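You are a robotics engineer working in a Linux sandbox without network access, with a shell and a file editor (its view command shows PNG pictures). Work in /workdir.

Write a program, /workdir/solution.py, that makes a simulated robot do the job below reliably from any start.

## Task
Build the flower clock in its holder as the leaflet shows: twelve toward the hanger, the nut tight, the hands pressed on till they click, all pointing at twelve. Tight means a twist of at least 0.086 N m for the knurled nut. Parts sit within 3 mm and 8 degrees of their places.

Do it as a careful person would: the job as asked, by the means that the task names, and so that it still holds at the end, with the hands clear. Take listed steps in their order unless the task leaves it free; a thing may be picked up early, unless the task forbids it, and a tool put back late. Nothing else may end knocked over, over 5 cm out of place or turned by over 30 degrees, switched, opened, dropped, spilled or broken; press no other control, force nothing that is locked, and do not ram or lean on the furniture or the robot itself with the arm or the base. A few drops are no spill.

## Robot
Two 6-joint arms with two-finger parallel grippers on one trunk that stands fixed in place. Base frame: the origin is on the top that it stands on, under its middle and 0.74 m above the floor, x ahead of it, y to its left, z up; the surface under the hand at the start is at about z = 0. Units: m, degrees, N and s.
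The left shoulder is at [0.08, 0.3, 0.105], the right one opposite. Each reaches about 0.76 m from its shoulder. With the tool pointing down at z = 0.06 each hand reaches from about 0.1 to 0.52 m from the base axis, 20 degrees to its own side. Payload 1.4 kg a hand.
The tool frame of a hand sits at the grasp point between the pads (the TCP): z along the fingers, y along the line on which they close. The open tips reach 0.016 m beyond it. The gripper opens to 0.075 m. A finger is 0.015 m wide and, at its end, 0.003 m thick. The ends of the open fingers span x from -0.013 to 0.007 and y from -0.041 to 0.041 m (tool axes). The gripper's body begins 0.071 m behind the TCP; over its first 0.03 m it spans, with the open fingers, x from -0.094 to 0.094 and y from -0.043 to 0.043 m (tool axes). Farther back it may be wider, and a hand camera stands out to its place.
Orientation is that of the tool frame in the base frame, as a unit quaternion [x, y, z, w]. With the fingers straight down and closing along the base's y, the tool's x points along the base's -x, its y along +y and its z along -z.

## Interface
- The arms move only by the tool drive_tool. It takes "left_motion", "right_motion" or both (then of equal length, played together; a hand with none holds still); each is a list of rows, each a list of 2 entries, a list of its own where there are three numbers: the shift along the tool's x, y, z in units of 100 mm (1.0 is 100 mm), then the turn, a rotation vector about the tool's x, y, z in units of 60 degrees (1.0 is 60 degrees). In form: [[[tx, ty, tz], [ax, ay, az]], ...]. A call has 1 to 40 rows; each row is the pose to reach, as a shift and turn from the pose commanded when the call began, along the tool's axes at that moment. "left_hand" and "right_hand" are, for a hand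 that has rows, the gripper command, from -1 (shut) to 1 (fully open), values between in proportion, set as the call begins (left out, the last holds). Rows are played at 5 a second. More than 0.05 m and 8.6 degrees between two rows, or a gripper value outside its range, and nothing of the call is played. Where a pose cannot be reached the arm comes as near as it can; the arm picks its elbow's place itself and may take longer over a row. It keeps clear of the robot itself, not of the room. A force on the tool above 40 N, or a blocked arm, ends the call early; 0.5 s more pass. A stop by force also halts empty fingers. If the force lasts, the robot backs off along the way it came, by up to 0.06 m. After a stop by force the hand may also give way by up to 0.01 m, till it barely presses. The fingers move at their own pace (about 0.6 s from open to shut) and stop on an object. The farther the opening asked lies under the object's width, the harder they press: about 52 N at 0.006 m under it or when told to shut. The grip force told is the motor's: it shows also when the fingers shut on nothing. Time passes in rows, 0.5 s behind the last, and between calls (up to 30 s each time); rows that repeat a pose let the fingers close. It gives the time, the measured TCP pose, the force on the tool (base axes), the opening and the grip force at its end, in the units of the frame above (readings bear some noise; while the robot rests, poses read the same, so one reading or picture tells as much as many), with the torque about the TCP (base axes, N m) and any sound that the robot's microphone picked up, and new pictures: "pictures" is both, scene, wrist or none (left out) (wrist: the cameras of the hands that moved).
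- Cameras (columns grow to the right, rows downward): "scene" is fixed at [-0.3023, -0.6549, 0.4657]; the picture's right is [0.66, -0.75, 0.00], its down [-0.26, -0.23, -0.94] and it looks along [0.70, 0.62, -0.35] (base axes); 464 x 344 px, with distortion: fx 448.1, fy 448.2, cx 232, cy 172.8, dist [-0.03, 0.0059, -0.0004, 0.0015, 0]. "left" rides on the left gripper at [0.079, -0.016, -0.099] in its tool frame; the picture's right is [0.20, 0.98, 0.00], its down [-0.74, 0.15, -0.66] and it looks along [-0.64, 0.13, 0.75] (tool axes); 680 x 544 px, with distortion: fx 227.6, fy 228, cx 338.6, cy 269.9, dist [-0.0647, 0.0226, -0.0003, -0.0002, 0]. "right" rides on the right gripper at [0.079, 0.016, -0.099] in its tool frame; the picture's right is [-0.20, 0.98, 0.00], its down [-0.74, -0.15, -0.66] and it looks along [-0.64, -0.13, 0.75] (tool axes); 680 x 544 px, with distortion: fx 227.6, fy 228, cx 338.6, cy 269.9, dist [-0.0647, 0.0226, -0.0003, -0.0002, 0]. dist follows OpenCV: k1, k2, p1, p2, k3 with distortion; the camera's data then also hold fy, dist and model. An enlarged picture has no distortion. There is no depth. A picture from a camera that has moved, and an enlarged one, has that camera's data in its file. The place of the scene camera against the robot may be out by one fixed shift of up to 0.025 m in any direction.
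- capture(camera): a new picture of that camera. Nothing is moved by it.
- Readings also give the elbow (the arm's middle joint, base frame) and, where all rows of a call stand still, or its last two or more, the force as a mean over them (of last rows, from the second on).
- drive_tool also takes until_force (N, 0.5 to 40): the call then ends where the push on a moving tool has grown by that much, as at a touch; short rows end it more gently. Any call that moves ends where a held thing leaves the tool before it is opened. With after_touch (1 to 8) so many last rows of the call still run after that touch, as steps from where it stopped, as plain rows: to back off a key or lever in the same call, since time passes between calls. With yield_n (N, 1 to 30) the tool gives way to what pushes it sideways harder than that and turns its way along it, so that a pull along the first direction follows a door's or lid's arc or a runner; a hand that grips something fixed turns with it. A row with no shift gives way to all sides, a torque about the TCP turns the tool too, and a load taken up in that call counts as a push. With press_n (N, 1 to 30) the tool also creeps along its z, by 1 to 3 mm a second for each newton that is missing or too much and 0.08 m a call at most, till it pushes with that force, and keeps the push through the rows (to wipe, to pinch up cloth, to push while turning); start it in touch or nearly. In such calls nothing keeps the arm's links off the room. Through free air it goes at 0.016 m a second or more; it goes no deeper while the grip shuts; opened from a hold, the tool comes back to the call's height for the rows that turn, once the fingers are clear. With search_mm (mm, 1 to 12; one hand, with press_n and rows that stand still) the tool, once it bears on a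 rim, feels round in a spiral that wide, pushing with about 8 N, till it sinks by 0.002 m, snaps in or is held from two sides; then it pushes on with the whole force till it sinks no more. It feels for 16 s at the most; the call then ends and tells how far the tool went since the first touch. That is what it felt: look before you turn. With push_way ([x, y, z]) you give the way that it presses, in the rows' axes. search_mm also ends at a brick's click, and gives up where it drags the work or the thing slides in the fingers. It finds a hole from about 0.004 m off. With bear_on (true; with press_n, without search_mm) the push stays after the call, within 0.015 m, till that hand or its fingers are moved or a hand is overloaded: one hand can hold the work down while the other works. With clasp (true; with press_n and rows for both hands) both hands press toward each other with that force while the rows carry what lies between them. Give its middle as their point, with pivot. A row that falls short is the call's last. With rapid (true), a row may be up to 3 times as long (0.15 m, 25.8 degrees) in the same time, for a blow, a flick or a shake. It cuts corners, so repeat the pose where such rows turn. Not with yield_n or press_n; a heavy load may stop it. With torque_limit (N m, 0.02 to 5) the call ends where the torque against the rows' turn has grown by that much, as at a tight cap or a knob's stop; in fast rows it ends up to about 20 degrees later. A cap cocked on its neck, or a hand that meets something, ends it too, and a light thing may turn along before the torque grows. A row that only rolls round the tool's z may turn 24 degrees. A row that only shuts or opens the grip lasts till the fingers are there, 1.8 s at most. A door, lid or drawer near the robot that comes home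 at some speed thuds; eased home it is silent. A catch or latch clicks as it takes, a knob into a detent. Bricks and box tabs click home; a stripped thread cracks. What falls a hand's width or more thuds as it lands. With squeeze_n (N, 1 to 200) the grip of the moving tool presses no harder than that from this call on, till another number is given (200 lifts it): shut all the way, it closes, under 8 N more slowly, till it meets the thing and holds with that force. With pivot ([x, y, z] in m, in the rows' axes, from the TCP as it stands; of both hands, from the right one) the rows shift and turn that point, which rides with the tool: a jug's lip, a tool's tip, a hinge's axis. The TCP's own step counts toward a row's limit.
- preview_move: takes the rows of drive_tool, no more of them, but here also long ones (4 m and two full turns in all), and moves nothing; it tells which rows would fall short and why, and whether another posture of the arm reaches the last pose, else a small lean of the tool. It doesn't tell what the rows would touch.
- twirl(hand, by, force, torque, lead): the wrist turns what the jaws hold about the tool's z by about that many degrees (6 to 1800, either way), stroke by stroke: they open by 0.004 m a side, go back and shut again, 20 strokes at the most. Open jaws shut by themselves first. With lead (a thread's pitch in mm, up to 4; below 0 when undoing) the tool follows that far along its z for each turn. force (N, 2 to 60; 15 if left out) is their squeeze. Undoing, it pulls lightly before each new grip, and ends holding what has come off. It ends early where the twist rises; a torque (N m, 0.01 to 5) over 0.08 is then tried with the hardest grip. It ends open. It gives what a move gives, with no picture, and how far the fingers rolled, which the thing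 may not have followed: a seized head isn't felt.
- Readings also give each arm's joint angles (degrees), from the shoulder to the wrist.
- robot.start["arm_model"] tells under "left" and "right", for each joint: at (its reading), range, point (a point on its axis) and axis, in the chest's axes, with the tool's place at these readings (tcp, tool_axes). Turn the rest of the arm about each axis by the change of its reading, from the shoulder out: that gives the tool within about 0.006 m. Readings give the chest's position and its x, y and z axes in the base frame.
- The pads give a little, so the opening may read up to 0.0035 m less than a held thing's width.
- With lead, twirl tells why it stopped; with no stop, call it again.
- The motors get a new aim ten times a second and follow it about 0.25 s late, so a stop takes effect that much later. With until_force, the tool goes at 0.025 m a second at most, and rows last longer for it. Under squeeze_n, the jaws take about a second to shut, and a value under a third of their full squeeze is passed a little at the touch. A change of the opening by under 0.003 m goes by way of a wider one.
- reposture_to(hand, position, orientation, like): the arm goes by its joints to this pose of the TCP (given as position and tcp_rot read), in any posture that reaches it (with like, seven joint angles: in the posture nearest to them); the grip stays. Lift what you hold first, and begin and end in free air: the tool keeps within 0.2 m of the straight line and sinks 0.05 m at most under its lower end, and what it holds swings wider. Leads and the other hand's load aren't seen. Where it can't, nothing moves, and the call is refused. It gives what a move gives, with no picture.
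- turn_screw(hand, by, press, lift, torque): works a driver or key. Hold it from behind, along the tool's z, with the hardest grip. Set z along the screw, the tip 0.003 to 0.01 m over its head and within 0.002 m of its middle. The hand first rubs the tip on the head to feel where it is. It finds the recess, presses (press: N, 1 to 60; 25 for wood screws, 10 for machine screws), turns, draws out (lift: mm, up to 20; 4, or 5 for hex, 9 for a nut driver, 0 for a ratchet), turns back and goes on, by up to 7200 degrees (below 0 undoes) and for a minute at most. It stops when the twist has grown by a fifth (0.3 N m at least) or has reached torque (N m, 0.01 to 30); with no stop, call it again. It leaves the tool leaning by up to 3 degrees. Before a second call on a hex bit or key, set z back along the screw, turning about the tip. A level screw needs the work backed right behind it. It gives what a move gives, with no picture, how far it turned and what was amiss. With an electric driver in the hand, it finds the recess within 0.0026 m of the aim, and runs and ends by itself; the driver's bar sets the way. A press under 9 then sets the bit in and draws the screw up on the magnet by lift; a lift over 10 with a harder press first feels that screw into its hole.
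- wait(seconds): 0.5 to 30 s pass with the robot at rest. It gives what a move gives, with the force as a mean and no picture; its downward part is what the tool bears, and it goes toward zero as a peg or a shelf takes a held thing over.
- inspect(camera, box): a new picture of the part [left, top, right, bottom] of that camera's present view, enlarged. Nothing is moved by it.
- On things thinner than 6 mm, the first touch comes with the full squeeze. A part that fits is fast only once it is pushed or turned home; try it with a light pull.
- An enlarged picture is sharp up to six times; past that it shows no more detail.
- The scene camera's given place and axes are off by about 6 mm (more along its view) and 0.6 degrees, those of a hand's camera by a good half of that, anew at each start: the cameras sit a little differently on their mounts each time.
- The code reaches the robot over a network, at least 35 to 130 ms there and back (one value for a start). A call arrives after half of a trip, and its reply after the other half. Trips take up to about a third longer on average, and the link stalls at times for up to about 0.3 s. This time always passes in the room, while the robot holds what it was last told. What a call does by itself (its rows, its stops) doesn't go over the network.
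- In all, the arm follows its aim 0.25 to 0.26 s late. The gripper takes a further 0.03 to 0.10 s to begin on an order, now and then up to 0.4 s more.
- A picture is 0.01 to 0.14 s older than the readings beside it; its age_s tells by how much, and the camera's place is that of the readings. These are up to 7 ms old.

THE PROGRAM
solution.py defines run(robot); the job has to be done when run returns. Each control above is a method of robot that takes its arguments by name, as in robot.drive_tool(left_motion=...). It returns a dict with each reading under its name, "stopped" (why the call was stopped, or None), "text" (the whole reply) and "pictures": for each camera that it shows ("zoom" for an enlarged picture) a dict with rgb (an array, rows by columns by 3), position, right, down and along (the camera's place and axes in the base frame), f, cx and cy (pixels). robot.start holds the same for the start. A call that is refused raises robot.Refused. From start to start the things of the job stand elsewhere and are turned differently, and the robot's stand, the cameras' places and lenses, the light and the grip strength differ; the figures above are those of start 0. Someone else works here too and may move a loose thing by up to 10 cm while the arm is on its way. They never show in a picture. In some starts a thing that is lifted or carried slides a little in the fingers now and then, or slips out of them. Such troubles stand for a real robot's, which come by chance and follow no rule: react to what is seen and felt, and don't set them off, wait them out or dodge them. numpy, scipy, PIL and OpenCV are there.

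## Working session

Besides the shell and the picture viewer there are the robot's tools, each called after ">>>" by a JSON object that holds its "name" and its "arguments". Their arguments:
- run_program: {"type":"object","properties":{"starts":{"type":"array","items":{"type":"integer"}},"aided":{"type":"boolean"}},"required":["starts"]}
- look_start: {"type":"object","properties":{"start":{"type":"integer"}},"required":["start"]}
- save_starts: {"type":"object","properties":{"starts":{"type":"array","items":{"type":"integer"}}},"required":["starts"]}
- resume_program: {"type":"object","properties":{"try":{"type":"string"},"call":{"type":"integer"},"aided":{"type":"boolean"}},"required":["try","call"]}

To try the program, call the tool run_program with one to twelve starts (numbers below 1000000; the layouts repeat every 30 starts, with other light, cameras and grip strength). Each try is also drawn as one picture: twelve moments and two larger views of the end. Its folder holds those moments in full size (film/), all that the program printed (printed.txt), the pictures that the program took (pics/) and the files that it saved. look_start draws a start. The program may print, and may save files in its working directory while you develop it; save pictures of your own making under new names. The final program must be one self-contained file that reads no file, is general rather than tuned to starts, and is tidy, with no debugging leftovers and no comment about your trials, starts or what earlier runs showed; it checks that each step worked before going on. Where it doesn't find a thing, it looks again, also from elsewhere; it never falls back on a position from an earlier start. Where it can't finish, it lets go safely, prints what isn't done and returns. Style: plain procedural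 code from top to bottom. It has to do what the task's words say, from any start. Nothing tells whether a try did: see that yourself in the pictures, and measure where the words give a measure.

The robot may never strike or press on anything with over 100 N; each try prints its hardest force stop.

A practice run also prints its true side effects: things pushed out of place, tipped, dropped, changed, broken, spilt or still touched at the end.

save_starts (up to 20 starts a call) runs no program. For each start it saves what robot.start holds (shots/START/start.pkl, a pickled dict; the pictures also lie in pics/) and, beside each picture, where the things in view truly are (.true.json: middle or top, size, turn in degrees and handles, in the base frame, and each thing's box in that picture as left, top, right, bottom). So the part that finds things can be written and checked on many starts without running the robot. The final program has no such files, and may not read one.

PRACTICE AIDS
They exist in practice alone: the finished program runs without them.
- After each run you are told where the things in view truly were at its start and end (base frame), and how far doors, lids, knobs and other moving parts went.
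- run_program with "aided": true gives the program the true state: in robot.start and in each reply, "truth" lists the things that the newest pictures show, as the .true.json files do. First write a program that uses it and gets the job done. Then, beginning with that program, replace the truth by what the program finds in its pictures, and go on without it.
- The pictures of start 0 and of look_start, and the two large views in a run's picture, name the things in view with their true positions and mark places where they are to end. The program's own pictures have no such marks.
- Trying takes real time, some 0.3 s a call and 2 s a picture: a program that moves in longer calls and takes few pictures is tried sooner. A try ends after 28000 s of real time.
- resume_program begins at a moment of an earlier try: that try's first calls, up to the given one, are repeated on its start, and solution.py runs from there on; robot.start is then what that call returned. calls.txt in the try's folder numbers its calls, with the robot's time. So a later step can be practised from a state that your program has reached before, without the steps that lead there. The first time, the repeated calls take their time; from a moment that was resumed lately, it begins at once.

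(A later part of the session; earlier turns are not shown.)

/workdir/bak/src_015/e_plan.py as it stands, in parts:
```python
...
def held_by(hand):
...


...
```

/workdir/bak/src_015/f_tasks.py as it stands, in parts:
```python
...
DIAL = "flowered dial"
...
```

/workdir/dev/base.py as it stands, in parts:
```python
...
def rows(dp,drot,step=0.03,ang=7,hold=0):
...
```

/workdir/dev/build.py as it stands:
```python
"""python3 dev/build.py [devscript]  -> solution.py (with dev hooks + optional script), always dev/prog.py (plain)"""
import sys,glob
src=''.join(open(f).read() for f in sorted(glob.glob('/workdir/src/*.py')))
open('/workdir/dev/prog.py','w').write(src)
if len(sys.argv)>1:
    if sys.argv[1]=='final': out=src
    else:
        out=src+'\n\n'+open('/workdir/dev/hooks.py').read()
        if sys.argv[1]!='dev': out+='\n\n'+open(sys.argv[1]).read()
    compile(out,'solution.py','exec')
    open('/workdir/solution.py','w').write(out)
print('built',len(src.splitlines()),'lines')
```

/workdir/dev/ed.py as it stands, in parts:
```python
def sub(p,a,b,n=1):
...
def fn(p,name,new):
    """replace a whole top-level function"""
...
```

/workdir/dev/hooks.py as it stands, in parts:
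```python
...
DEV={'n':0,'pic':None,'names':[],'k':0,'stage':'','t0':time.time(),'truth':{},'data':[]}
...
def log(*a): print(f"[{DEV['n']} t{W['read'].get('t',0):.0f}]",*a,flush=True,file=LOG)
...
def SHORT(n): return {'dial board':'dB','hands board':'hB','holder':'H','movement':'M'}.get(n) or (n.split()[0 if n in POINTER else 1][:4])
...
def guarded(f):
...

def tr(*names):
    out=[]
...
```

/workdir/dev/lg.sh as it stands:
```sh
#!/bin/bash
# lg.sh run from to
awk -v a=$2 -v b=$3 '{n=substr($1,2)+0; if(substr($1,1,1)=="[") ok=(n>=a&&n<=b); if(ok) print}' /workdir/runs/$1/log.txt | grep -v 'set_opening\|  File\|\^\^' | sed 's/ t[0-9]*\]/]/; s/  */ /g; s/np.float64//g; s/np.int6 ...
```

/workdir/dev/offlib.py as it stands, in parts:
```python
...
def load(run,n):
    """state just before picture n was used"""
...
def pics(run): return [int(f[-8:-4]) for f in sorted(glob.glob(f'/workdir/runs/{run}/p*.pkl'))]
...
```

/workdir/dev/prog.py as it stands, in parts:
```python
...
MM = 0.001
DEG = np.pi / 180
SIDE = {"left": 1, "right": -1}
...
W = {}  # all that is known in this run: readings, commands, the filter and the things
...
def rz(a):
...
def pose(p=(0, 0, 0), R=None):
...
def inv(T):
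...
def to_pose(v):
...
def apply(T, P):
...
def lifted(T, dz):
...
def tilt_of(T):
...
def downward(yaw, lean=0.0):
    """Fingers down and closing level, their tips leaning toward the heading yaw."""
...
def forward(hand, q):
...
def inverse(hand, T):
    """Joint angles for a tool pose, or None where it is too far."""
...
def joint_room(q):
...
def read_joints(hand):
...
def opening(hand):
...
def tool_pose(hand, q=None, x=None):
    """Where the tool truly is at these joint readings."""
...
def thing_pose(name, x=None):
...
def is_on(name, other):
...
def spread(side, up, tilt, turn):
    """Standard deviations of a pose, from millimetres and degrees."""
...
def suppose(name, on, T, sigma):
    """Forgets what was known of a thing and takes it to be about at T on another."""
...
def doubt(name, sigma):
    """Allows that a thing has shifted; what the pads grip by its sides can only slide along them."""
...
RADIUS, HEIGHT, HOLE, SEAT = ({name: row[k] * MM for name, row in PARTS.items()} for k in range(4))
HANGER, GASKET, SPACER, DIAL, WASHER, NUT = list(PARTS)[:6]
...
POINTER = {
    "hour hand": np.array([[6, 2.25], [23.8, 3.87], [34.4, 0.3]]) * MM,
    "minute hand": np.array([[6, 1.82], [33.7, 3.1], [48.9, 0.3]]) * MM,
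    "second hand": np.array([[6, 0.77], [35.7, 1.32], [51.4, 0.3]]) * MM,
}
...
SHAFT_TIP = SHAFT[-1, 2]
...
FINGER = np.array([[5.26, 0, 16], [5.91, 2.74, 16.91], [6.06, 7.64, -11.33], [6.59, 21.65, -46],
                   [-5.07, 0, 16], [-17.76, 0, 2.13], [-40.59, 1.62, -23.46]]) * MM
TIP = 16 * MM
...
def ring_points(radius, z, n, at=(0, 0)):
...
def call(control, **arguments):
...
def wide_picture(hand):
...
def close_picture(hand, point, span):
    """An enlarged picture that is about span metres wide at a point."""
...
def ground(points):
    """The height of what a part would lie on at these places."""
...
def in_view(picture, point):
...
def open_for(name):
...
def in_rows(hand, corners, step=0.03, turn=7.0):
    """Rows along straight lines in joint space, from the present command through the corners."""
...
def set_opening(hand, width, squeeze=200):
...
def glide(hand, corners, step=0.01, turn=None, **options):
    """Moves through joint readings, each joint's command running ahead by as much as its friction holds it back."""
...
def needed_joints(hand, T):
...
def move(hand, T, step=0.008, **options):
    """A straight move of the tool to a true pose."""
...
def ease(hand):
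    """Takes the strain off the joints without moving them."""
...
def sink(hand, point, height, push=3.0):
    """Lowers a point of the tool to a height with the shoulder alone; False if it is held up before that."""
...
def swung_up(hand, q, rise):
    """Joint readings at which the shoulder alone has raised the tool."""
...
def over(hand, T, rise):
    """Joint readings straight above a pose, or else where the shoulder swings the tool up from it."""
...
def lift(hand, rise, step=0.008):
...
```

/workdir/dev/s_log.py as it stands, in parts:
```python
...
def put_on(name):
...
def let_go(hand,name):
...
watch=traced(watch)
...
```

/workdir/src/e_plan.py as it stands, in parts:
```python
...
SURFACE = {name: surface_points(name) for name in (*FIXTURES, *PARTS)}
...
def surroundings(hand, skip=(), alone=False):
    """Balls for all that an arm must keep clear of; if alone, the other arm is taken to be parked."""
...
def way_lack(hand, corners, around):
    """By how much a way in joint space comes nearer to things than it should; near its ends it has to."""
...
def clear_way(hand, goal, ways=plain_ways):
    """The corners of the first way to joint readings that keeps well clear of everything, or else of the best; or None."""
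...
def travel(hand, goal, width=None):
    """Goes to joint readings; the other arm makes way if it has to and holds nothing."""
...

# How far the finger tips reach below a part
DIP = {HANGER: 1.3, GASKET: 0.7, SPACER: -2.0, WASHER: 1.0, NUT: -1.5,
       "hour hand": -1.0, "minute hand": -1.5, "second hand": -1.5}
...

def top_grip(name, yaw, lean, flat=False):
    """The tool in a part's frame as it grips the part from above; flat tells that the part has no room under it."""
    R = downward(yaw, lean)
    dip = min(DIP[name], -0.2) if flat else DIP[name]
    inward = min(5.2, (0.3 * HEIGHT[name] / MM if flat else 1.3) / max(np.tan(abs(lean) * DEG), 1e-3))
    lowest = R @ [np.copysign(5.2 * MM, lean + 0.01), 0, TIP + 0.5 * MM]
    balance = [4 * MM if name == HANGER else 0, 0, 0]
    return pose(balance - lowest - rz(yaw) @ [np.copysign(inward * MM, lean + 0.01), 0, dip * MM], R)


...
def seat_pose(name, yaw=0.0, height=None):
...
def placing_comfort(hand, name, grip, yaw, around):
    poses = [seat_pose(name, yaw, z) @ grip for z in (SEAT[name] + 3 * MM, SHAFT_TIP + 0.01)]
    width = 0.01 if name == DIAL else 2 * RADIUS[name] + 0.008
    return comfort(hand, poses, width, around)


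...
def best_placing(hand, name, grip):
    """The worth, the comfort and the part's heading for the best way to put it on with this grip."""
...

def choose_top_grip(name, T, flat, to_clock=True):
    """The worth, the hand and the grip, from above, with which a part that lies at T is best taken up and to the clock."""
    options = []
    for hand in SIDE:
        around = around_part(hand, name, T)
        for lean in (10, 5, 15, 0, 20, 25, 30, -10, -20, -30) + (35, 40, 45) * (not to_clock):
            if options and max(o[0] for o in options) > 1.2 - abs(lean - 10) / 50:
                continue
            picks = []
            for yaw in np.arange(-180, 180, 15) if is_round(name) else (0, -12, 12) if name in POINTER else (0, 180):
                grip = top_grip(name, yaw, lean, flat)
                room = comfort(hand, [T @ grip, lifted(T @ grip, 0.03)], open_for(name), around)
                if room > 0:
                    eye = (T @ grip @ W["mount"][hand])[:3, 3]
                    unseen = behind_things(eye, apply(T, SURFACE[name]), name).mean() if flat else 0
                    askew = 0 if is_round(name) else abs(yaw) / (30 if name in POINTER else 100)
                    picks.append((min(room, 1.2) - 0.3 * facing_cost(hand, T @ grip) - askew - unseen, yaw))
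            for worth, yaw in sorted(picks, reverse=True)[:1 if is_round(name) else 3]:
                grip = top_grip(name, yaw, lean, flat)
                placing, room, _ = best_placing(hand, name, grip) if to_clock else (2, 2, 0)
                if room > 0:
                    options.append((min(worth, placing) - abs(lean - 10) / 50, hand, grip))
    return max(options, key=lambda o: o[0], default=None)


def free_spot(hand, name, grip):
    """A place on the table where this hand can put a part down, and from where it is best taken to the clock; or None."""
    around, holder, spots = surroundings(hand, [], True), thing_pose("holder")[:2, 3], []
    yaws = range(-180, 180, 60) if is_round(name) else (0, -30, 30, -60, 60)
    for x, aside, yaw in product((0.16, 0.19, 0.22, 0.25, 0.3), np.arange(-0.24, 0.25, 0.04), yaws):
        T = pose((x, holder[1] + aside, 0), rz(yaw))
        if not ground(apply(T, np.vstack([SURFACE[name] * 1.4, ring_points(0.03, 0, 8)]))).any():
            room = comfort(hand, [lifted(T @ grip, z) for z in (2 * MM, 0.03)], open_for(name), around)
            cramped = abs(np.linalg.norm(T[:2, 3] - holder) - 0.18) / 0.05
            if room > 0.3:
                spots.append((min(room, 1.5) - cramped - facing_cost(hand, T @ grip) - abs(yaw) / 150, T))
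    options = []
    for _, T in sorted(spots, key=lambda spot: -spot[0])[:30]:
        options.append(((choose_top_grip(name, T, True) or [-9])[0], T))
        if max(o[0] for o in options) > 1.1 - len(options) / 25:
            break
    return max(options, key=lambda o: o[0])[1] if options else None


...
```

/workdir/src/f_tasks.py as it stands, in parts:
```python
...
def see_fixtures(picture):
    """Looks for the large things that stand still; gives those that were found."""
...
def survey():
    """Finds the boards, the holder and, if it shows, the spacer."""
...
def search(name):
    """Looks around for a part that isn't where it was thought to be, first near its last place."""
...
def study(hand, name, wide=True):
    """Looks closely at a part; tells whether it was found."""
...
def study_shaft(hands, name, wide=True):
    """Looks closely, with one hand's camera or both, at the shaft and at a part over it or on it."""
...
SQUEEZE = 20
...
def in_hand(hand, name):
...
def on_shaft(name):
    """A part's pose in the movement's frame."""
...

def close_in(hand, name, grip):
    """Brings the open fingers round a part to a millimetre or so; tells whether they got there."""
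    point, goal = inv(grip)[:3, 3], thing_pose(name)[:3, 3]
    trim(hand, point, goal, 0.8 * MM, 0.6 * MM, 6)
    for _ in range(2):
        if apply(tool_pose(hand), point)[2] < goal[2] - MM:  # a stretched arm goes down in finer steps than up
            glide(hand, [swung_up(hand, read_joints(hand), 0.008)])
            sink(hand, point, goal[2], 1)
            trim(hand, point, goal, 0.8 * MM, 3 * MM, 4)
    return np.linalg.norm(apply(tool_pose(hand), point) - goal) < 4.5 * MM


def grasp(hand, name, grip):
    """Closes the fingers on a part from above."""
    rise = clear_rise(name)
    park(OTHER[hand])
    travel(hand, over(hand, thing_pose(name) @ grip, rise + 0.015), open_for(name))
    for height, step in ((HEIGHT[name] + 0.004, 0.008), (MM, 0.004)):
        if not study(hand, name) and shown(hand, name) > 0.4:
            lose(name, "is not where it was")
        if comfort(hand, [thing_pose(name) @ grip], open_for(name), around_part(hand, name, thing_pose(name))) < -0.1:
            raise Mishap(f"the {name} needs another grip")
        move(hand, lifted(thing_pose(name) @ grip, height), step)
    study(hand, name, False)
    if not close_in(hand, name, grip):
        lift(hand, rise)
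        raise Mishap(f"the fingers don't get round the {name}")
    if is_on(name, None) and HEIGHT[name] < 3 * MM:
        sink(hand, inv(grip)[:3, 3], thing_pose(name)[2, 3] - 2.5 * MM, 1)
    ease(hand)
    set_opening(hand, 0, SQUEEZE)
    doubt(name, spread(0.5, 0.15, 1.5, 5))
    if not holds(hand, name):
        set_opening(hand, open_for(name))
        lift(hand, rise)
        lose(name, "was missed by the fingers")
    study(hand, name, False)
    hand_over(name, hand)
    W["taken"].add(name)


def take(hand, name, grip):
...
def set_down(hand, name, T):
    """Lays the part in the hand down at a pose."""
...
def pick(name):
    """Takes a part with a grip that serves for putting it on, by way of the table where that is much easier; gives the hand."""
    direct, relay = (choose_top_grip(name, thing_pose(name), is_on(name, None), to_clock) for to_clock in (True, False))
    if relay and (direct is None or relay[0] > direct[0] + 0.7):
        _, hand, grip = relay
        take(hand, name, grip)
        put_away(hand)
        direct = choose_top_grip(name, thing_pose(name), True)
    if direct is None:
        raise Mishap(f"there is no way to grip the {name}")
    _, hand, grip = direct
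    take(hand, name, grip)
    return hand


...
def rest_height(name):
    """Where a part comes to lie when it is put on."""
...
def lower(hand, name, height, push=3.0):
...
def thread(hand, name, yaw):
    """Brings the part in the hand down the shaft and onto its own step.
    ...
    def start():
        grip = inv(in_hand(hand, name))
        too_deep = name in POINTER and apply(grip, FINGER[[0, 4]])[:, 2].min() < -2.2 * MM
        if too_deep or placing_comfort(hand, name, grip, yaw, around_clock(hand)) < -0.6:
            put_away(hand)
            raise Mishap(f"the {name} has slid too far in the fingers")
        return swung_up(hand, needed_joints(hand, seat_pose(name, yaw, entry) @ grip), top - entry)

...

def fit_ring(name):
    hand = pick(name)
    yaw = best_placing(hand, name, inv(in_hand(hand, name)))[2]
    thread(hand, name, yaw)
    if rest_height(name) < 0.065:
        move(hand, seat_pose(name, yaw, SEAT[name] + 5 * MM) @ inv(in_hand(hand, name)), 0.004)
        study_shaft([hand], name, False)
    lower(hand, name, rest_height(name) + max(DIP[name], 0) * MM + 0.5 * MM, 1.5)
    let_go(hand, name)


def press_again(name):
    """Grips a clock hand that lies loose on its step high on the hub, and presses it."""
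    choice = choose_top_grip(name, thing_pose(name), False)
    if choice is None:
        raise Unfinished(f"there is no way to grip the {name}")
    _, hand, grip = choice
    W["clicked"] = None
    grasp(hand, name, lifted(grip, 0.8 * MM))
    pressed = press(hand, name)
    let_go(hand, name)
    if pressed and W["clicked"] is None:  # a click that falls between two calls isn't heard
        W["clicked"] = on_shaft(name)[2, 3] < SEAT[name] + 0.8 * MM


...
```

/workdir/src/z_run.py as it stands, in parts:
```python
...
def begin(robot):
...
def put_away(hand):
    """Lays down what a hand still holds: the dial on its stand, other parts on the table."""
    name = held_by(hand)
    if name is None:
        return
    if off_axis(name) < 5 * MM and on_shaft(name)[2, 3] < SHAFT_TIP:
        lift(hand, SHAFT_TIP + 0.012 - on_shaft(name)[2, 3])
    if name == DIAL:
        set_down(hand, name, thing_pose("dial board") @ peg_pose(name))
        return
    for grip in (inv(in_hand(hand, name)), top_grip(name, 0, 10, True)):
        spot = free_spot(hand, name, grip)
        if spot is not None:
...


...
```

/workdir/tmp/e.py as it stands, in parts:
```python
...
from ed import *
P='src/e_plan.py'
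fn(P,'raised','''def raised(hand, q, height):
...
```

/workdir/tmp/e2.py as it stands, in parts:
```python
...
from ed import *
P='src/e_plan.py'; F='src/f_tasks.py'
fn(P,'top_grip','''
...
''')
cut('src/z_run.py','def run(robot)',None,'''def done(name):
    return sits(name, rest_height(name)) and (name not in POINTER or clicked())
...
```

```bash
cd /workdir; cat dev/ed.py; python3 - <<'E'
import sys; sys.path.insert(0,'/workdir/dev')
from ed import *
p='src/e_plan.py'
sub(p,'''# How far the finger tips reach below a part
DIP = {HANGER: 1.3, GASKET: 0.7, SPACER: -2.0, WASHER: 1.0, NUT: -1.5,''','''# How far (mm) the finger tips reach below a part that has room under it
DIP = {HANGER: 5.0, GASKET: 6.0, SPACER: -1.2, WASHER: 6.0, NUT: 3.0,''',1)
fn(p,'top_grip','''def top_grip(name, yaw, lean, room=0.0):
    """The tool in a part's frame as it grips the part from above; room is the free height under the part."""
    R = downward(yaw, lean)
    dip = min(DIP[name], room / MM - 0.2)
    inward = min(5.2, (1.3 if room else 0.3 * HEIGHT[name] / MM) / max(np.tan(abs(lean) * DEG), 1e-3))
    lowest = R @ [np.copysign(5.2 * MM, lean + 0.01), 0, TIP + 0.5 * MM]
    balance = [4 * MM if name == HANGER else 0, 0, 0]
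    return pose(balance - lowest - rz(yaw) @ [np.copysign(inward * MM, lean + 0.01), 0, dip * MM], R)


def dip_of(grip):
    """How far the finger tips reach below the part."""
    return -apply(grip, FINGER[[0, 4]])[:, 2].min()
''')
sub(p,'''for z in (SEAT[name] + 3 * MM, SHAFT_TIP + 0.01)]''','''for z in (SEAT[name] + max(dip_of(grip), 3 * MM), SHAFT_TIP + 0.01)]''',1)
sub(p,'def choose_top_grip(name, T, flat, to_clock=True):','def choose_top_grip(name, T, under, to_clock=True):',1)
sub(p,'top_grip(name, yaw, lean, flat)','top_grip(name, yaw, lean, under)',2)
sub(p,'.mean() if flat else 0','.mean() * (not under)',1)
sub(p,'choose_top_grip(name, T, True)','choose_top_grip(name, T, 0)',1)
p='src/f_tasks.py'
sub(p,'''def close_in(''','''def room_under(name):
    """How far the finger tips may reach below a part where it lies."""
    if is_on(name, None):
        return 0.0
    return max(on_shaft(name)[2, 3] - SEAT[name] - MM, MM * (name in POINTER)) if is_on(name, "movement") else 8 * MM


def close_in(''',1)
sub(p,'choose_top_grip(name, thing_pose(name), is_on(name, None), to_clock)','choose_top_grip(name, thing_pose(name), room_under(name), to_clock)',1)
sub(p,'choose_top_grip(name, thing_pose(name), True)','choose_top_grip(name, thing_pose(name), 0)',1)
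sub(p,'choose_top_grip(name, thing_pose(name), False)','choose_top_grip(name, thing_pose(name), room_under(name))',1)
sub(p,'relay[0] > direct[0] + 0.7)','relay[0] > direct[0] + 0.7 and HEIGHT[name] > 3 * MM)',1)
sub(p,'if is_on(name, None) and HEIGHT[name] < 3 * MM:','if not room_under(name) and HEIGHT[name] < 3 * MM:',1)
sub(p,'apply(grip, FINGER[[0, 4]])[:, 2].min() < -2.2 * MM','dip_of(grip) > 2.2 * MM',1)
fn(p,'fit_ring','''def fit_ring(name):
    hand = pick(name)
    yaw = best_placing(hand, name, inv(in_hand(hand, name)))[2]
    thread(hand, name, yaw)
    release = max(rest_height(name), SEAT[name] + dip_of(inv(in_hand(hand, name)))) + 0.5 * MM
    if release < 0.066:
        move(hand, seat_pose(name, yaw, release + 3.5 * MM) @ inv(in_hand(hand, name)), 0.004)
        study_shaft([hand], name, False)
    lower(hand, name, release, 1.5)
    let_go(hand, name)
''')
sub('src/z_run.py','top_grip(name, 0, 10, True)','top_grip(name, 0, 10)',1)
s=open('/workdir/dev/s_log.py').read()
open('/workdir/dev/s6.py','w').write(s+'''
def true_pose(name):
    t=DEV['truth'][name]; R=rz(t['yaw']+90)
    off={HANGER:0.019,'hour hand':0.0135,'minute hand':0.0205,'second hand':0.022}.get(name,0)
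    return pose(np.r_[t['centre'][:2],t['foot_top_z'][0]]-R@[off,0,0],R)
def run(robot):
    DEV['keep']=True
    def job():
        begin(robot); survey(); name=HANGER
        _,hand,grip=choose_top_grip(name,thing_pose(name),0.008,False)
        take(hand,name,grip)
        spot=pose((0.2,thing_pose('holder')[1,3]+0.1,0),rz(-30))
        spot=free_spot(hand,name,top_grip(name,0,0))
        set_down(hand,name,lifted(spot,0.005))
        for along,lean,keep in [(4,0,0),(18,0,0),(18,10,0),(12,0,3),(18,0,3),(18,10,3),(4,0,3),(18,25,3)]:
            g=pose(((along-4)*MM,0,0))@top_grip(name,0,lean)
            try:
                travel(hand,over(hand,thing_pose(name)@g,0.03),open_for(name))
                wide_picture(hand); suppose(name,None,true_pose(name),spread(2,0.3,0.5,2))
                for height,step in ((0.005,0.008),(MM,0.004)):
                    study(hand,name); move(hand,lifted(thing_pose(name)@g,height),step)
                study(hand,name,False); close_in(hand,name,g)
                sink(hand,inv(g)[:3,3],thing_pose(name)[2,3]-4*MM,keep or 1)
                if not keep: ease(hand)
                set_opening(hand,0,SQUEEZE); w0=opening(hand)
                doubt(name,spread(0.5,0.15,1.5,5)); study(hand,name,False); tr(name); ih=in_hand(hand,name)
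                tips=apply(inv(ih),np.vstack([FINGER[[0,4]]+[0,s*w0/2,0] for s in (1,-1)]))*1000
                lift(hand,0.04,0.005); close_picture(hand,apply(tool_pose(hand),[0,0,TIP]),0.12); t1=DEV['truth'][name]['tilt'],DEV['truth'][name]['centre'][2]
                T=tool_pose(hand); move(hand,pose((0,-0.04,0.02))@T,0.03); move(hand,T,0.03); call('wait',seconds=10)
                close_picture(hand,apply(tool_pose(hand),[0,0,TIP]),0.12); t2=DEV['truth'][name]['tilt'],DEV['truth'][name]['centre'][2]
                print(DEV['n'],(along,lean,keep),'w',round(w0*1000,1),round(opening(hand)*1000,1),'tipz',tips[:,2],'x',tips[:2,0],t1,t2)
                move(hand,lifted(T,-0.037),0.005); set_opening(hand,open_for(name)); lift(hand,0.03)
            except (Mishap,Unfinished) as e: print((along,lean,keep),e)
    guarded(job)
''')
E
python3 dev/build.py dev/s6.py
```

```text
def sub(p,a,b,n=1):
    p='/workdir/'+p; s=open(p).read(); assert a in s,(p,a); open(p,'w').write(s.replace(a,b) if n==0 else s.replace(a,b,n))
def cut(p,a,b,new):
    """replace from marker a up to (not including) marker b"""
    p='/workdir/'+p; s=open(p).read(); i=s.index(a); j=s.index(b,i+1) if b else len(s); open(p,'w').write(s[:i]+new+s[j:])
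def fn(p,name,new):
    """replace a whole top-level function"""
    import re
    p='/workdir/'+p; s=open(p).read(); i=s.index(f'def {name}(');
    assert i==0 or s[i-1]=='\n',name
    m=re.search(r'\n\n\n(?=\S)',s[i:]); j=i+m.start()+3 if m else len(s)
    new=new.strip('\n')
    open(p,'w').write(s[:i]+(new+('\n\n\n' if m else '\n') if new else '')+s[j:])
built 2360 lines
```

>>> {"name": "run_program", "arguments": {"starts": [26,28], "aided": true}}

```text
start 26: the program ran to its end; ended at 371 s after 284 calls; force stops 0; side effects: none; picture: runs/026_start26/film.png
truly, at the start (base frame, m): steel hanger middle [0.208, 0.336, 0.021], turned -77.0 degrees; rubber gasket middle [0.316, 0.362, 0.021], turned -77.0 degrees; dial spacer middle [0.265, -0.183, 0.004], turned 170.0 degrees; flowered dial middle [0.243, 0.216, 0.064], turned -77.0 degrees; brass washer middle [0.304, -0.293, 0.021], turned -88.0 degrees; knurled nut middle [0.244, -0.296, 0.024], turned -88.0 degrees; hour hand middle [0.275, -0.35, 0.023], turned -88.0 degrees; minute hand middle [0.284, -0.409, 0.023], turned -88.0 degrees; second hand middle [0.288, -0.469, 0.023], turned -88.0 degrees; hands board middle [0.308, -0.378, 0.012], turned -88.0 degrees; dial board middle [0.265, 0.273, 0.034], turned -77.0 degrees; clock movement middle [0.305, -0.06, 0.067], turned -90.0 degrees; clock leaflet middle [0.568, -0.079, 0.133], turned -91.0 degrees; clock holder middle [0.305, -0.06, 0.024], turned -90.0 degrees; cork block middle [0.565, 0.56, 0.018], turned -102.0 degrees; cd spindle middle [0.575, -0.68, 0.043], turned 90.0 degrees
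truly, at the end (base frame, m): steel hanger middle [0.223, 0.103, 0.001], turned -89.0 degrees; rubber gasket middle [0.32, 0.371, 0.021], turned -79.0 degrees; dial spacer middle [0.265, -0.183, 0.004], turned 170.0 degrees; flowered dial middle [0.242, 0.229, 0.064], turned -78.0 degrees; brass washer middle [0.304, -0.293, 0.021], turned -88.0 degrees; knurled nut middle [0.244, -0.296, 0.024], turned -88.0 degrees; hour hand middle [0.275, -0.35, 0.023], turned -88.0 degrees; minute hand middle [0.284, -0.409, 0.023], turned -88.0 degrees; second hand middle [0.288, -0.469, 0.023], turned -88.0 degrees; clock movement middle [0.305, -0.06, 0.067], turned -90.0 degrees; clock holder middle [0.305, -0.06, 0.024], turned -90.0 degrees; dial board middle [0.266, 0.284, 0.034], turned -79.0 degrees; hands board middle [0.308, -0.378, 0.012], turned -88.0 degrees; clock leaflet middle [0.568, -0.079, 0.133], turned -91.0 degrees
73 (4, 0, 0) w 29.3 29.3 tipz [1.59 1.52 1.55 1.47] x [-0.47  9.86] (1, 0.038) (1, 0.038)
104 (18, 0, 0) w 29.3 29.3 tipz [1.68 1.6  1.56 1.48] x [11.37 21.7 ] (1, 0.039) (1, 0.038)
135 (18, 10, 0) w 28.8 28.8 tipz [1.68 3.44 1.59 3.35] x [15.45 25.63] (0, 0.04) (1, 0.038)
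165 (12, 0, 3) w 29.0 29.0 tipz [1.71 1.57 1.6  1.46] x [ 5.07 15.39] (0, 0.039) (1, 0.037)
192 (18, 0, 3) w 29.1 29.1 tipz [1.34 1.33 1.14 1.14] x [13.36 23.69] (1, 0.038) (1, 0.037)
222 (18, 10, 3) w 28.9 28.9 tipz [1.7  3.35 1.63 3.27] x [15.38 25.58] (0, 0.039) (1, 0.038)
250 (4, 0, 3) w 0.2 0.2 tipz [3.28 2.82 3.26 2.81] x [ 0.06 10.38] (0, 0.001) (0, 0.001)
281 (18, 25, 3) w 29.0 29.0 tipz [1.5  5.83 1.47 5.8 ] x [17.32 26.7 ] (1, 0.04) (1, 0.038)

start 28: the program ran to its end; ended at 383 s after 294 calls; force stops 0; side effects: none; picture: runs/026_start28/film.png
truly, at the start (base frame, m): steel hanger middle [0.28, 0.465, 0.021], turned -121.0 degrees; rubber gasket middle [0.376, 0.409, 0.021], turned -121.0 degrees; flowered dial middle [0.222, 0.355, 0.064], turned -121.0 degrees; brass washer middle [0.343, -0.074, 0.021], turned -97.0 degrees; knurled nut middle [0.283, -0.067, 0.024], turned -97.0 degrees; hour hand middle [0.305, -0.125, 0.023], turned -97.0 degrees; minute hand middle [0.304, -0.185, 0.023], turned -97.0 degrees; second hand middle [0.298, -0.245, 0.023], turned -97.0 degrees; dial board middle [0.277, 0.38, 0.034], turned -121.0 degrees; hands board middle [0.332, -0.159, 0.012], turned -97.0 degrees; clock movement middle [0.305, 0.09, 0.067], turned -90.0 degrees; clock holder middle [0.305, 0.09, 0.024], turned -90.0 degrees; clock leaflet middle [0.585, 0.077, 0.133], turned -90.0 degrees; cd spindle middle [0.575, -0.53, 0.043], turned 90.0 degrees
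truly, at the end (base frame, m): steel hanger middle [0.163, 0.222, 0.001], turned -90.0 degrees; rubber gasket middle [0.376, 0.409, 0.021], turned -121.0 degrees; flowered dial middle [0.222, 0.355, 0.064], turned -121.0 degrees; brass washer middle [0.343, -0.074, 0.021], turned -97.0 degrees; knurled nut middle [0.283, -0.067, 0.024], turned -97.0 degrees; hour hand middle [0.305, -0.125, 0.023], turned -97.0 degrees; clock movement middle [0.305, 0.09, 0.067], turned -90.0 degrees; clock holder middle [0.305, 0.09, 0.024], turned -90.0 degrees; dial board middle [0.277, 0.38, 0.034], turned -121.0 degrees; hands board middle [0.332, -0.159, 0.012], turned -97.0 degrees; cd spindle middle [0.575, -0.53, 0.043], turned 90.0 degrees; clock leaflet middle [0.585, 0.077, 0.133], turned -90.0 degrees
78 (4, 0, 0) w 29.1 29.1 tipz [2.63 2.45 2.31 2.12] x [-1.52  8.81] (0, 0.039) (0, 0.039)
107 (18, 0, 0) w 29.1 29.1 tipz [2.51 2.41 2.26 2.16] x [13.6  23.93] (0, 0.041) (1, 0.04)
136 (18, 10, 0) w 29.0 29.0 tipz [2.39 4.   2.15 3.75] x [14.26 24.46] (0, 0.04) (0, 0.039)
167 (12, 0, 3) w 29.2 29.2 tipz [2.4  2.19 2.33 2.12] x [ 5.18 15.51] (0, 0.04) (1, 0.037)
197 (18, 0, 3) w 29.0 29.0 tipz [2.46 2.19 2.34 2.07] x [11.25 21.58] (0, 0.039) (0, 0.038)
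225 (18, 10, 3) w 28.9 28.9 tipz [2.08 3.5  2.05 3.47] x [17.17 27.4 ] (0, 0.039) (1, 0.038)
258 (4, 0, 3) w 29.1 29.1 tipz [2.52 2.23 2.32 2.04] x [-4.06  6.27] (1, 0.042) (5, 0.038)
291 (18, 25, 3) w 0.3 0.3 tipz [2.94 6.97 2.93 6.96] x [20.52 30.02] (0, 0.001) (0, 0.001)
```

```bash
cd /workdir/dev; cat > t_truth.py <<'E'
import sys,glob,pickle
run=sys.argv[1]; last={}
for f in sorted(glob.glob(f'/workdir/runs/{run}/p*.pkl')):
    p=pickle.load(open(f,'rb'))
    for t in p['state']['read'].get('truth',[]) or []:
        if any(k in t['name'] for k in sys.argv[2:]):
            v=(t['centre'],t['yaw'],t['tilt'])
            if last.get(t['name'])!=v: print(f[-8:-4],t['name'],v)
            last[t['name']]=v
E
python3 t_truth.py 026_start26 'dial board' | head; bash lg.sh 026_start26 20 66 170 | grep -v ' pic '; python3 - <<'E'
import pickle,glob
p=pickle.load(open(sorted(glob.glob('/workdir/runs/026_start26/p*.pkl'))[8],'rb')); print(p['state']['read'].keys()); print(p['state']['read'].get('truth',[None])[:2])
E
```

```text
0000 dial board ([0.265, 0.273, 0.034], -77.0, 0)
0199 dial board ([0.265, 0.274, 0.034], -77.0, 0)
0244 dial board ([0.265, 0.273, 0.034], -77.0, 0)
0257 dial board ([0.266, 0.284, 0.034], -79.0, 0)
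[20] travel R -> 
[23] travel L -> 
[25] study L hanger -> True 
[26] move L -> miss[-0.33 0.14 0.84] rot[-0.03 0.22 -0.02] 
[28] study L hanger -> True 
[29] move L -> miss[-0.2 0.18 -0.1 ] rot[ 0.02 0.22 -0.2 ] 
[30] study L hanger -> True 
[35] trim L -> True miss[-0.7 0.38 -0.52] 
[35] close_in L hanger -> True miss[-0.7 0.38 -0.52] 
[38] study L hanger -> True 
[39] move L -> miss[ 0.33 0.29 -2.24] rot[-0. -0.02 -0. ] hang xyz[-114.77 396.14 37.66] yaw13.1 tilt0.4 inhand[ 2.28 0.28 14.6 ] spin-0 w29.5
[39] lift L -> hang xyz[-114.77 396.14 37.66] yaw13.1 tilt0.4 inhand[ 2.28 0.28 14.6 ] spin-0 w29.5
[39] choose_top_grip hanger -> R lean10 yaw0 worth1.09 hang xyz[-114.77 396.14 37.66] yaw13.1 tilt0.4 inhand[ 2.28 0.28 14.6 ] spin-0 w29.5
[39] free_spot L hanger -> [220. 96.17] yaw0 hang xyz[-114.77 396.14 37.66] yaw13.1 tilt0.4 inhand[ 2.28 0.28 14.6 ] spin-0 w29.5
[42] travel L -> hang xyz[-82.25 160.14 28.72] yaw0.2 tilt0.3 inhand[ 2.28 0.28 14.6 ] spin-0 w29.5
[44] move L -> miss[-0.36 1.08 -0.71] rot[-0.25 -0.31 -0.07] hang xyz[-82.14 159.67 9.2 ] yaw1.0 tilt0.4 inhand[ 2.29 0.27 14.57] spin-0 w29.5
[48] sink L -> False dz5.1 lag[-0.05 1.39 0.14 -0.06 0.07 0.06] hang xyz[-82.76 159.65 7.1 ] yaw0.9 tilt0.5 inhand[ 2.29 0.27 14.57] spin-0 w29.5
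[51] move L -> miss[-1.64 0.84 -2.39] rot[-0.4 0.54 -0.21] 
[51] lift L -> 
[51] set_down L hanger (12 calls) -> 
[54] travel L -> 
[57] study L hanger -> True 
[58] move L -> miss[ 1.21 -0.74 -0.35] rot[ 0.07 -0.01 -0.37] 
[60] study L hanger -> True 
[61] move L -> miss[ 2.03 -1.85 2.55] rot[ 0.44 -0.33 0.22] 
[62] study L hanger -> True 
[63] trim L -> True miss[ 0.39 -0.57 0.56] 
[63] close_in L hanger -> True miss[ 0.39 -0.57 0.56] 
[64] sink L -> False dz4.5 lag[-0.06 1.37 -0.03 0.09 -0.08 -0.06] 
dict_keys(['stopped', 't', 'left_position', 'left_tcp_rot', 'left_ft_force', 'left_moment', 'left_width', 'left_grip_force', 'left_joint angles', 'left_elbow', 'right_position', 'right_tcp_rot', 'right_ft_force', 'right_moment', 'right_width', 'right_grip_force', 'right_joint angles', 'right_elbow', "left joints allow a turn about the tool's z of", 'chest position', 'chest axes', 'truth'])
[{'name': 'steel hanger', 'centre': [0.208, 0.336, 0.021], 'size': [0.03, 0.066, 0.001], 'yaw': -77.0, 'tilt': 0, 'foot_top_z': [0.02, 0.021]}, {'name': 'rubber gasket', 'centre': [0.316, 0.362, 0.021], 'size': [0.024, 0.023, 0.002], 'yaw': -77.0, 'tilt': 0, 'foot_top_z': [0.02, 0.023]}]
```

```bash
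cd /workdir/dev; bash lg.sh 026_start26 225 258 150 | grep -v ' pic '; cd ..; R=runs/026_start26; rm -f tmp/m.png; python3 dev/mont.py 3:600 $(ls $R/v0*.jpg | awk -F'/v' '{n=$2+0; if((n>=62&&n<=70)||(n>=228&&n<=258)) print}' | tail -9)
```

```text
[225] move L -> miss[-1.15 0.6 0.06] rot[-0.21 0.2 0.02] 
[225] lift L -> 
[228] travel L -> 
[231] study L hanger -> True 
[232] move L -> miss[-3.61 1.95 2.83] rot[-0.59 0.85 0.13] 
[234] study L hanger -> True 
[235] move L -> miss[-2.75 2.53 7.22] rot[-0.93 0.86 -0. ] 
[236] study L hanger -> True 
[242] trim L -> False miss[-2.37 2.52 7.59] 
[242] close_in L hanger -> False miss[-2.37 2.52 7.59] 
[242] sink L -> False dz11.6 lag[ 0.18 2.47 0.4 -3.56 0.8 -0.04] 
[244] study L hanger -> True 
[244] TRUTH hanger: c[226. 113. 1.] z[0.0, 0.001] yaw-90.0 tilt0 
[245] move L -> miss[-0.47 1.51 0.68] rot[-0.21 0.09 0. ] 
[245] lift L -> 
[247] move L -> miss[-1.26 -0.55 1.99] rot[0.39 0.22 0.03] 
[248] move L -> miss[-0.81 2.44 -1.33] rot[-0.45 0.24 -0.22] 
[251] move L -> miss[-1.67 0.62 -1.84] rot[-0.13 0.35 0.13] 
[253] move L -> miss[-0.35 1.09 0.15] rot[ 0.02 -0.01 -0.11] 
[253] lift L -> 
[256] travel L -> 
```

View /workdir/tmp/m.png

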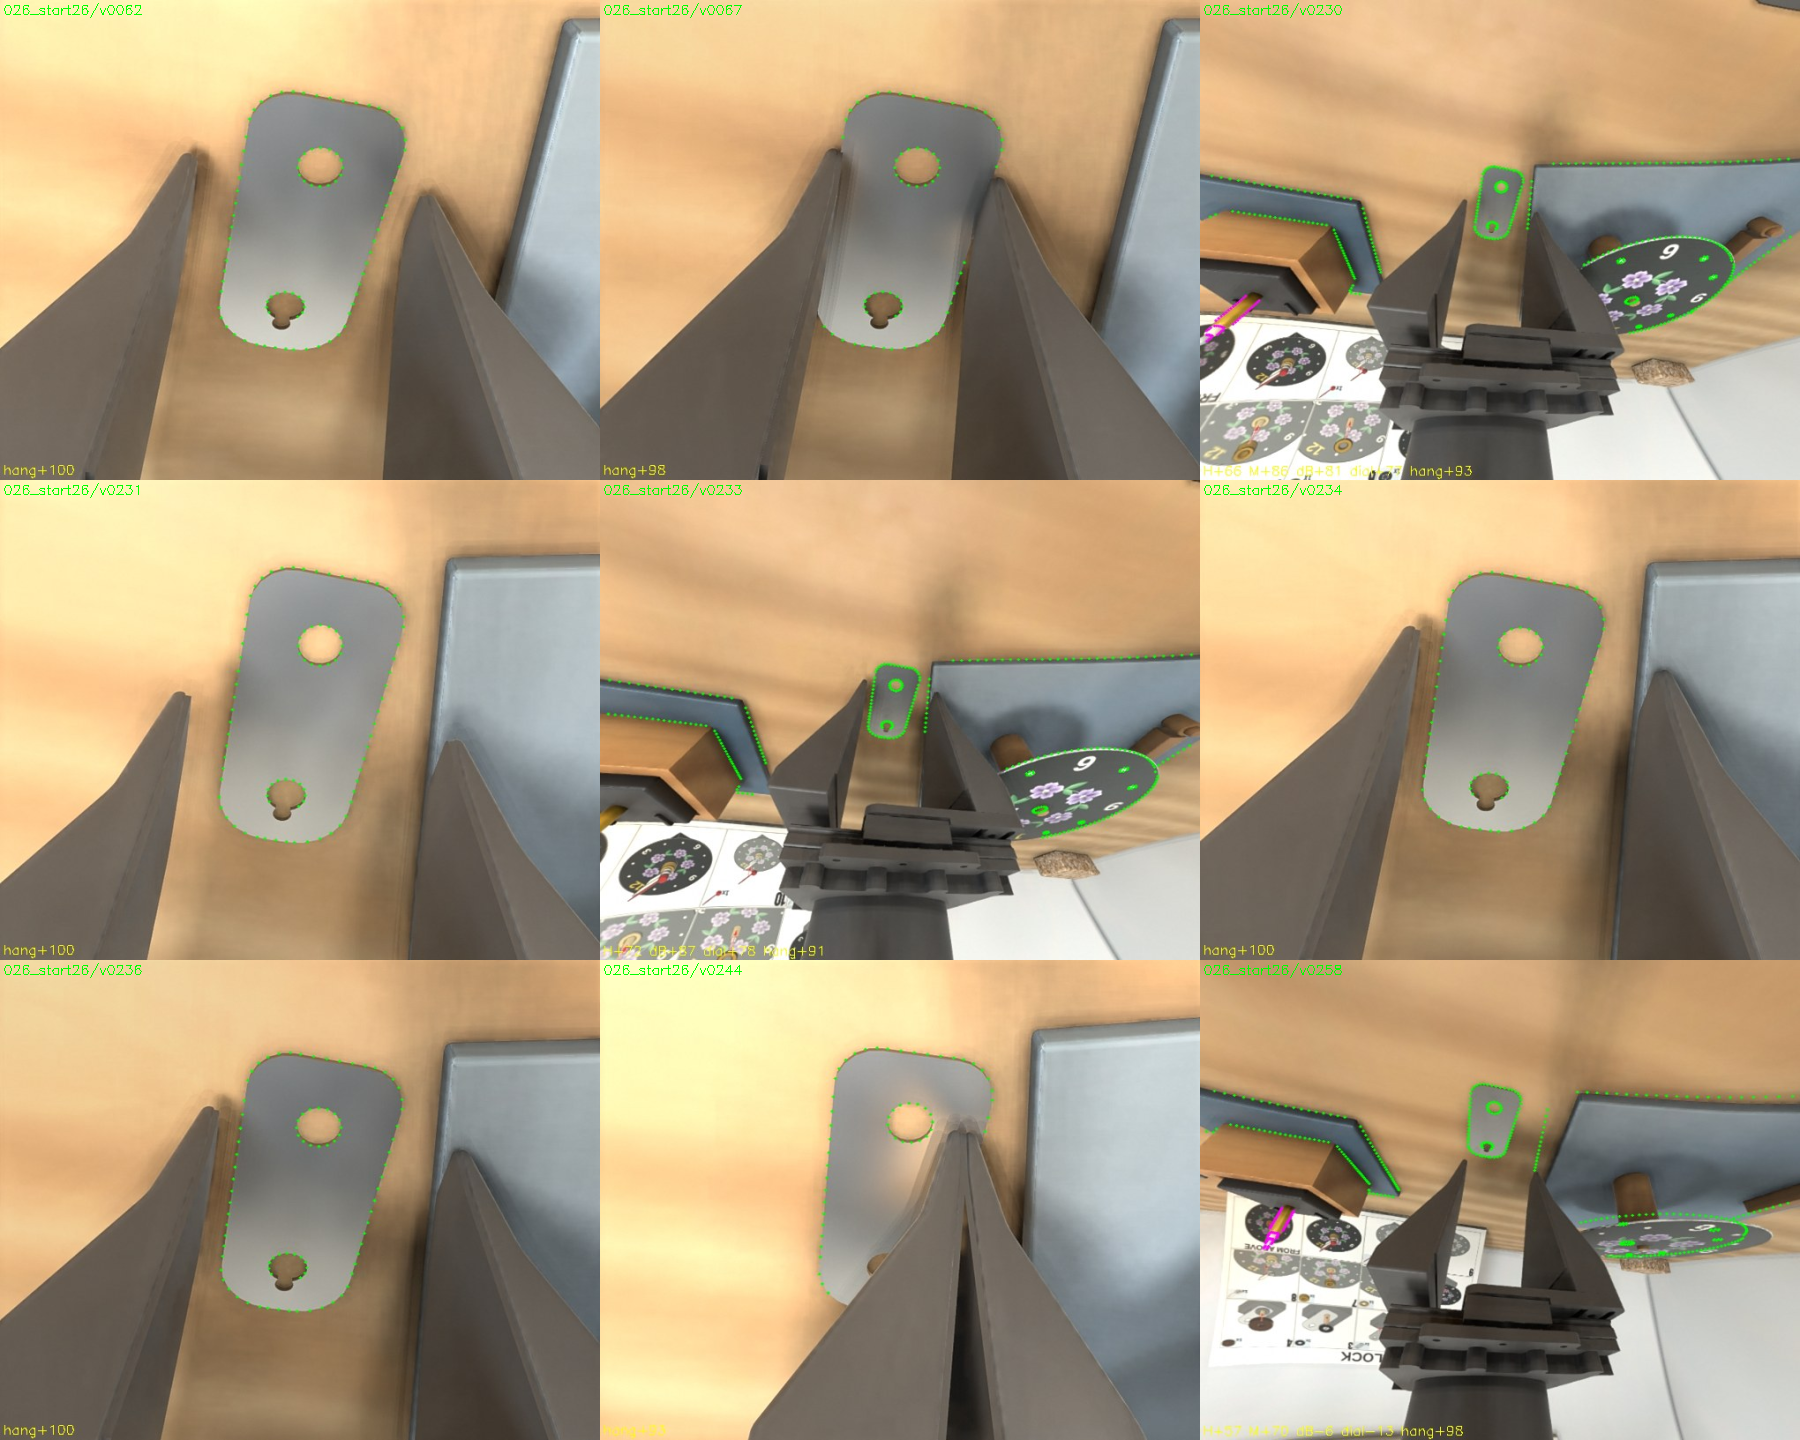

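```bash
cd /workdir; python3 - <<'E'
import sys; sys.path.insert(0,'/workdir/dev')
from ed import *
p='src/e_plan.py'
sub(p,'HANGER: 5.0, GASKET: 6.0, SPACER: -1.2, WASHER: 6.0, NUT: 3.0,','HANGER: 4.5, GASKET: 5.5, SPACER: -2.0, WASHER: 5.5, NUT: 2.5,',1)
sub(p,'room / MM - 0.2)','room / MM - 1.5)',1)
sub(p,'balance = [4 * MM if name == HANGER else 0, 0, 0]','balance = [(name == HANGER) * (4 * MM if room else 18 * MM), 0, 0]',1)
sub('src/f_tasks.py','SEAT[name] + dip_of(inv(in_hand(hand, name)))) + 0.5 * MM','SEAT[name] + dip_of(inv(in_hand(hand, name))) + MM) + 0.5 * MM',1)
s=open('/workdir/dev/s_log.py').read()
if 'def true_pose' not in s:
    s+='''
def true_pose(name):
    t=DEV['truth'][name]; R=rz(t['yaw']+90)
    off={HANGER:0.019,'hour hand':0.0135,'minute hand':0.0205,'second hand':0.022}.get(name,0)
    return pose(np.r_[t['centre'][:2],t['foot_top_z'][0]]-R@[off,0,0],R)
def rng():
    if 'rng' not in DEV: DEV['rng']=np.random.default_rng(int(abs(sum(W['robot'].start['left_position'])+sum(W['robot'].start['right_position']))*1e5)+DEV.get('salt',0))
    return DEV['rng']
def let_fall(hand,name,goal,u=None,most=35):
    corners=clear_way(hand,goal) or clear_way(hand,goal,winding_ways); rows=in_rows(hand,corners,0.005,2)
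    u=rng().uniform(0,1)**1.3 if u is None else u
    k=int(u*(len(rows)-1)); way=rows[:k+1][::-4][::-1]; around=surroundings(hand)
    for _ in range(6):
        T=forward(hand,way[-1]); d=rng().normal(size=2); d*=rng().uniform(0,most)*DEG/np.linalg.norm(d)
        q=inverse(hand,pose(T[:3,3]+[0,0,0.005])@to_pose(np.r_[0,0,0,d,0])@pose(R=T[:3,:3]))
        if name!=DIAL and joint_room(q)>3 and way_lack(hand,[way[-1],q],around)==0: way=way+[q]; break
    glide(hand,way,0.03)
    place=thing_pose(name)[:3,3]; log('DROP',name,round(u,2),place*1000,round(tilt_of(thing_pose(name))))
    W['last place'][name]=place; del W['things'][name]; set_opening(hand,0.075 if name==DIAL else open_for(name))
    if name==DIAL:
        q=read_joints(hand); glide(hand,[q+[0,0,0,20,0,0]],0.03)
    call('wait',seconds=2)
    return place
'''
    open('/workdir/dev/s_log.py','w').write(s)
open('/workdir/dev/s4.py','w').write(s+'''
def drop_test(name):
    import json
    hand=pick(name)
    yaw=best_placing(hand,name,inv(in_hand(hand,name)))[2]
    goal=swung_up(hand,needed_joints(hand,seat_pose(name,yaw,0.085)@inv(in_hand(hand,name))),0.021)
    place=let_fall(hand,name,goal); DEV['truth'].pop(name,None); pics=[]
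    def shoot(h):
        p=wide_picture(h); pics.append(DEV['n']); see_fixtures(p)
        if name not in DEV['truth']: call('capture',camera='scene')
        if name in DEV['truth'] and in_view(p,DEV['truth'][name]['centre']):
            close_picture(h,np.array(DEV['truth'][name]['centre']),np.ptp(SURFACE[name],axis=0).max()+0.08); pics.append(DEV['n'])
    flat=place*[1,1,0]
    if watch(hand,ring_points(0.03,ground(flat[None])[0]+0.01,8,flat),0.22): shoot(hand)
    t=DEV['truth'].get(name)
    if t:
        c=np.array(t['centre'])
        if (t['tilt']>4 or np.linalg.norm((c-place)[:2])>0.07) and watch(hand,ring_points(0.01,c[2]+0.006,8,c),0.16): shoot(hand)
        t=DEV['truth'][name]
        suppose(name,None,true_pose(name),spread(2,0.3,0.5,2))
        print(SHORT(name),f"{place[2]*1000:.0f}>z{t['foot_top_z'][0]*1000:.0f}-{t['foot_top_z'][1]*1000:.0f} t{t['tilt']} d{np.linalg.norm((c-place)[:2])*1000:.0f}",end='; ')
    else: print(SHORT(name),'unseen',end='; ')
    with open('drops.txt','a') as f: print(json.dumps(dict(name=name,place=place.tolist(),truth=t,pics=pics)),file=f)
def run(robot):
    DEV['keep']=True
    def job():
        begin(robot); survey(); names=[HANGER,GASKET,SPACER,WASHER,NUT,*POINTER]
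        if rng().uniform()<0.4 or abs(thing_pose('hands board')[1,3]+0.34)<0.012:
            for name in names[:3]+[DIAL]: put_on(name)
            names=names[3:]
        for name in names:
            try:
                if name not in W['things']: search(name)
                drop_test(name)
            except (Mishap,Unfinished) as e:
                print('!',e,end='; ')
                for h in SIDE:
                    if held_by(h): del W['things'][held_by(h)]; set_opening(h,0.06)
    guarded(job)
''')
E
python3 dev/build.py dev/s4.py
```

```text
built 2360 lines
```

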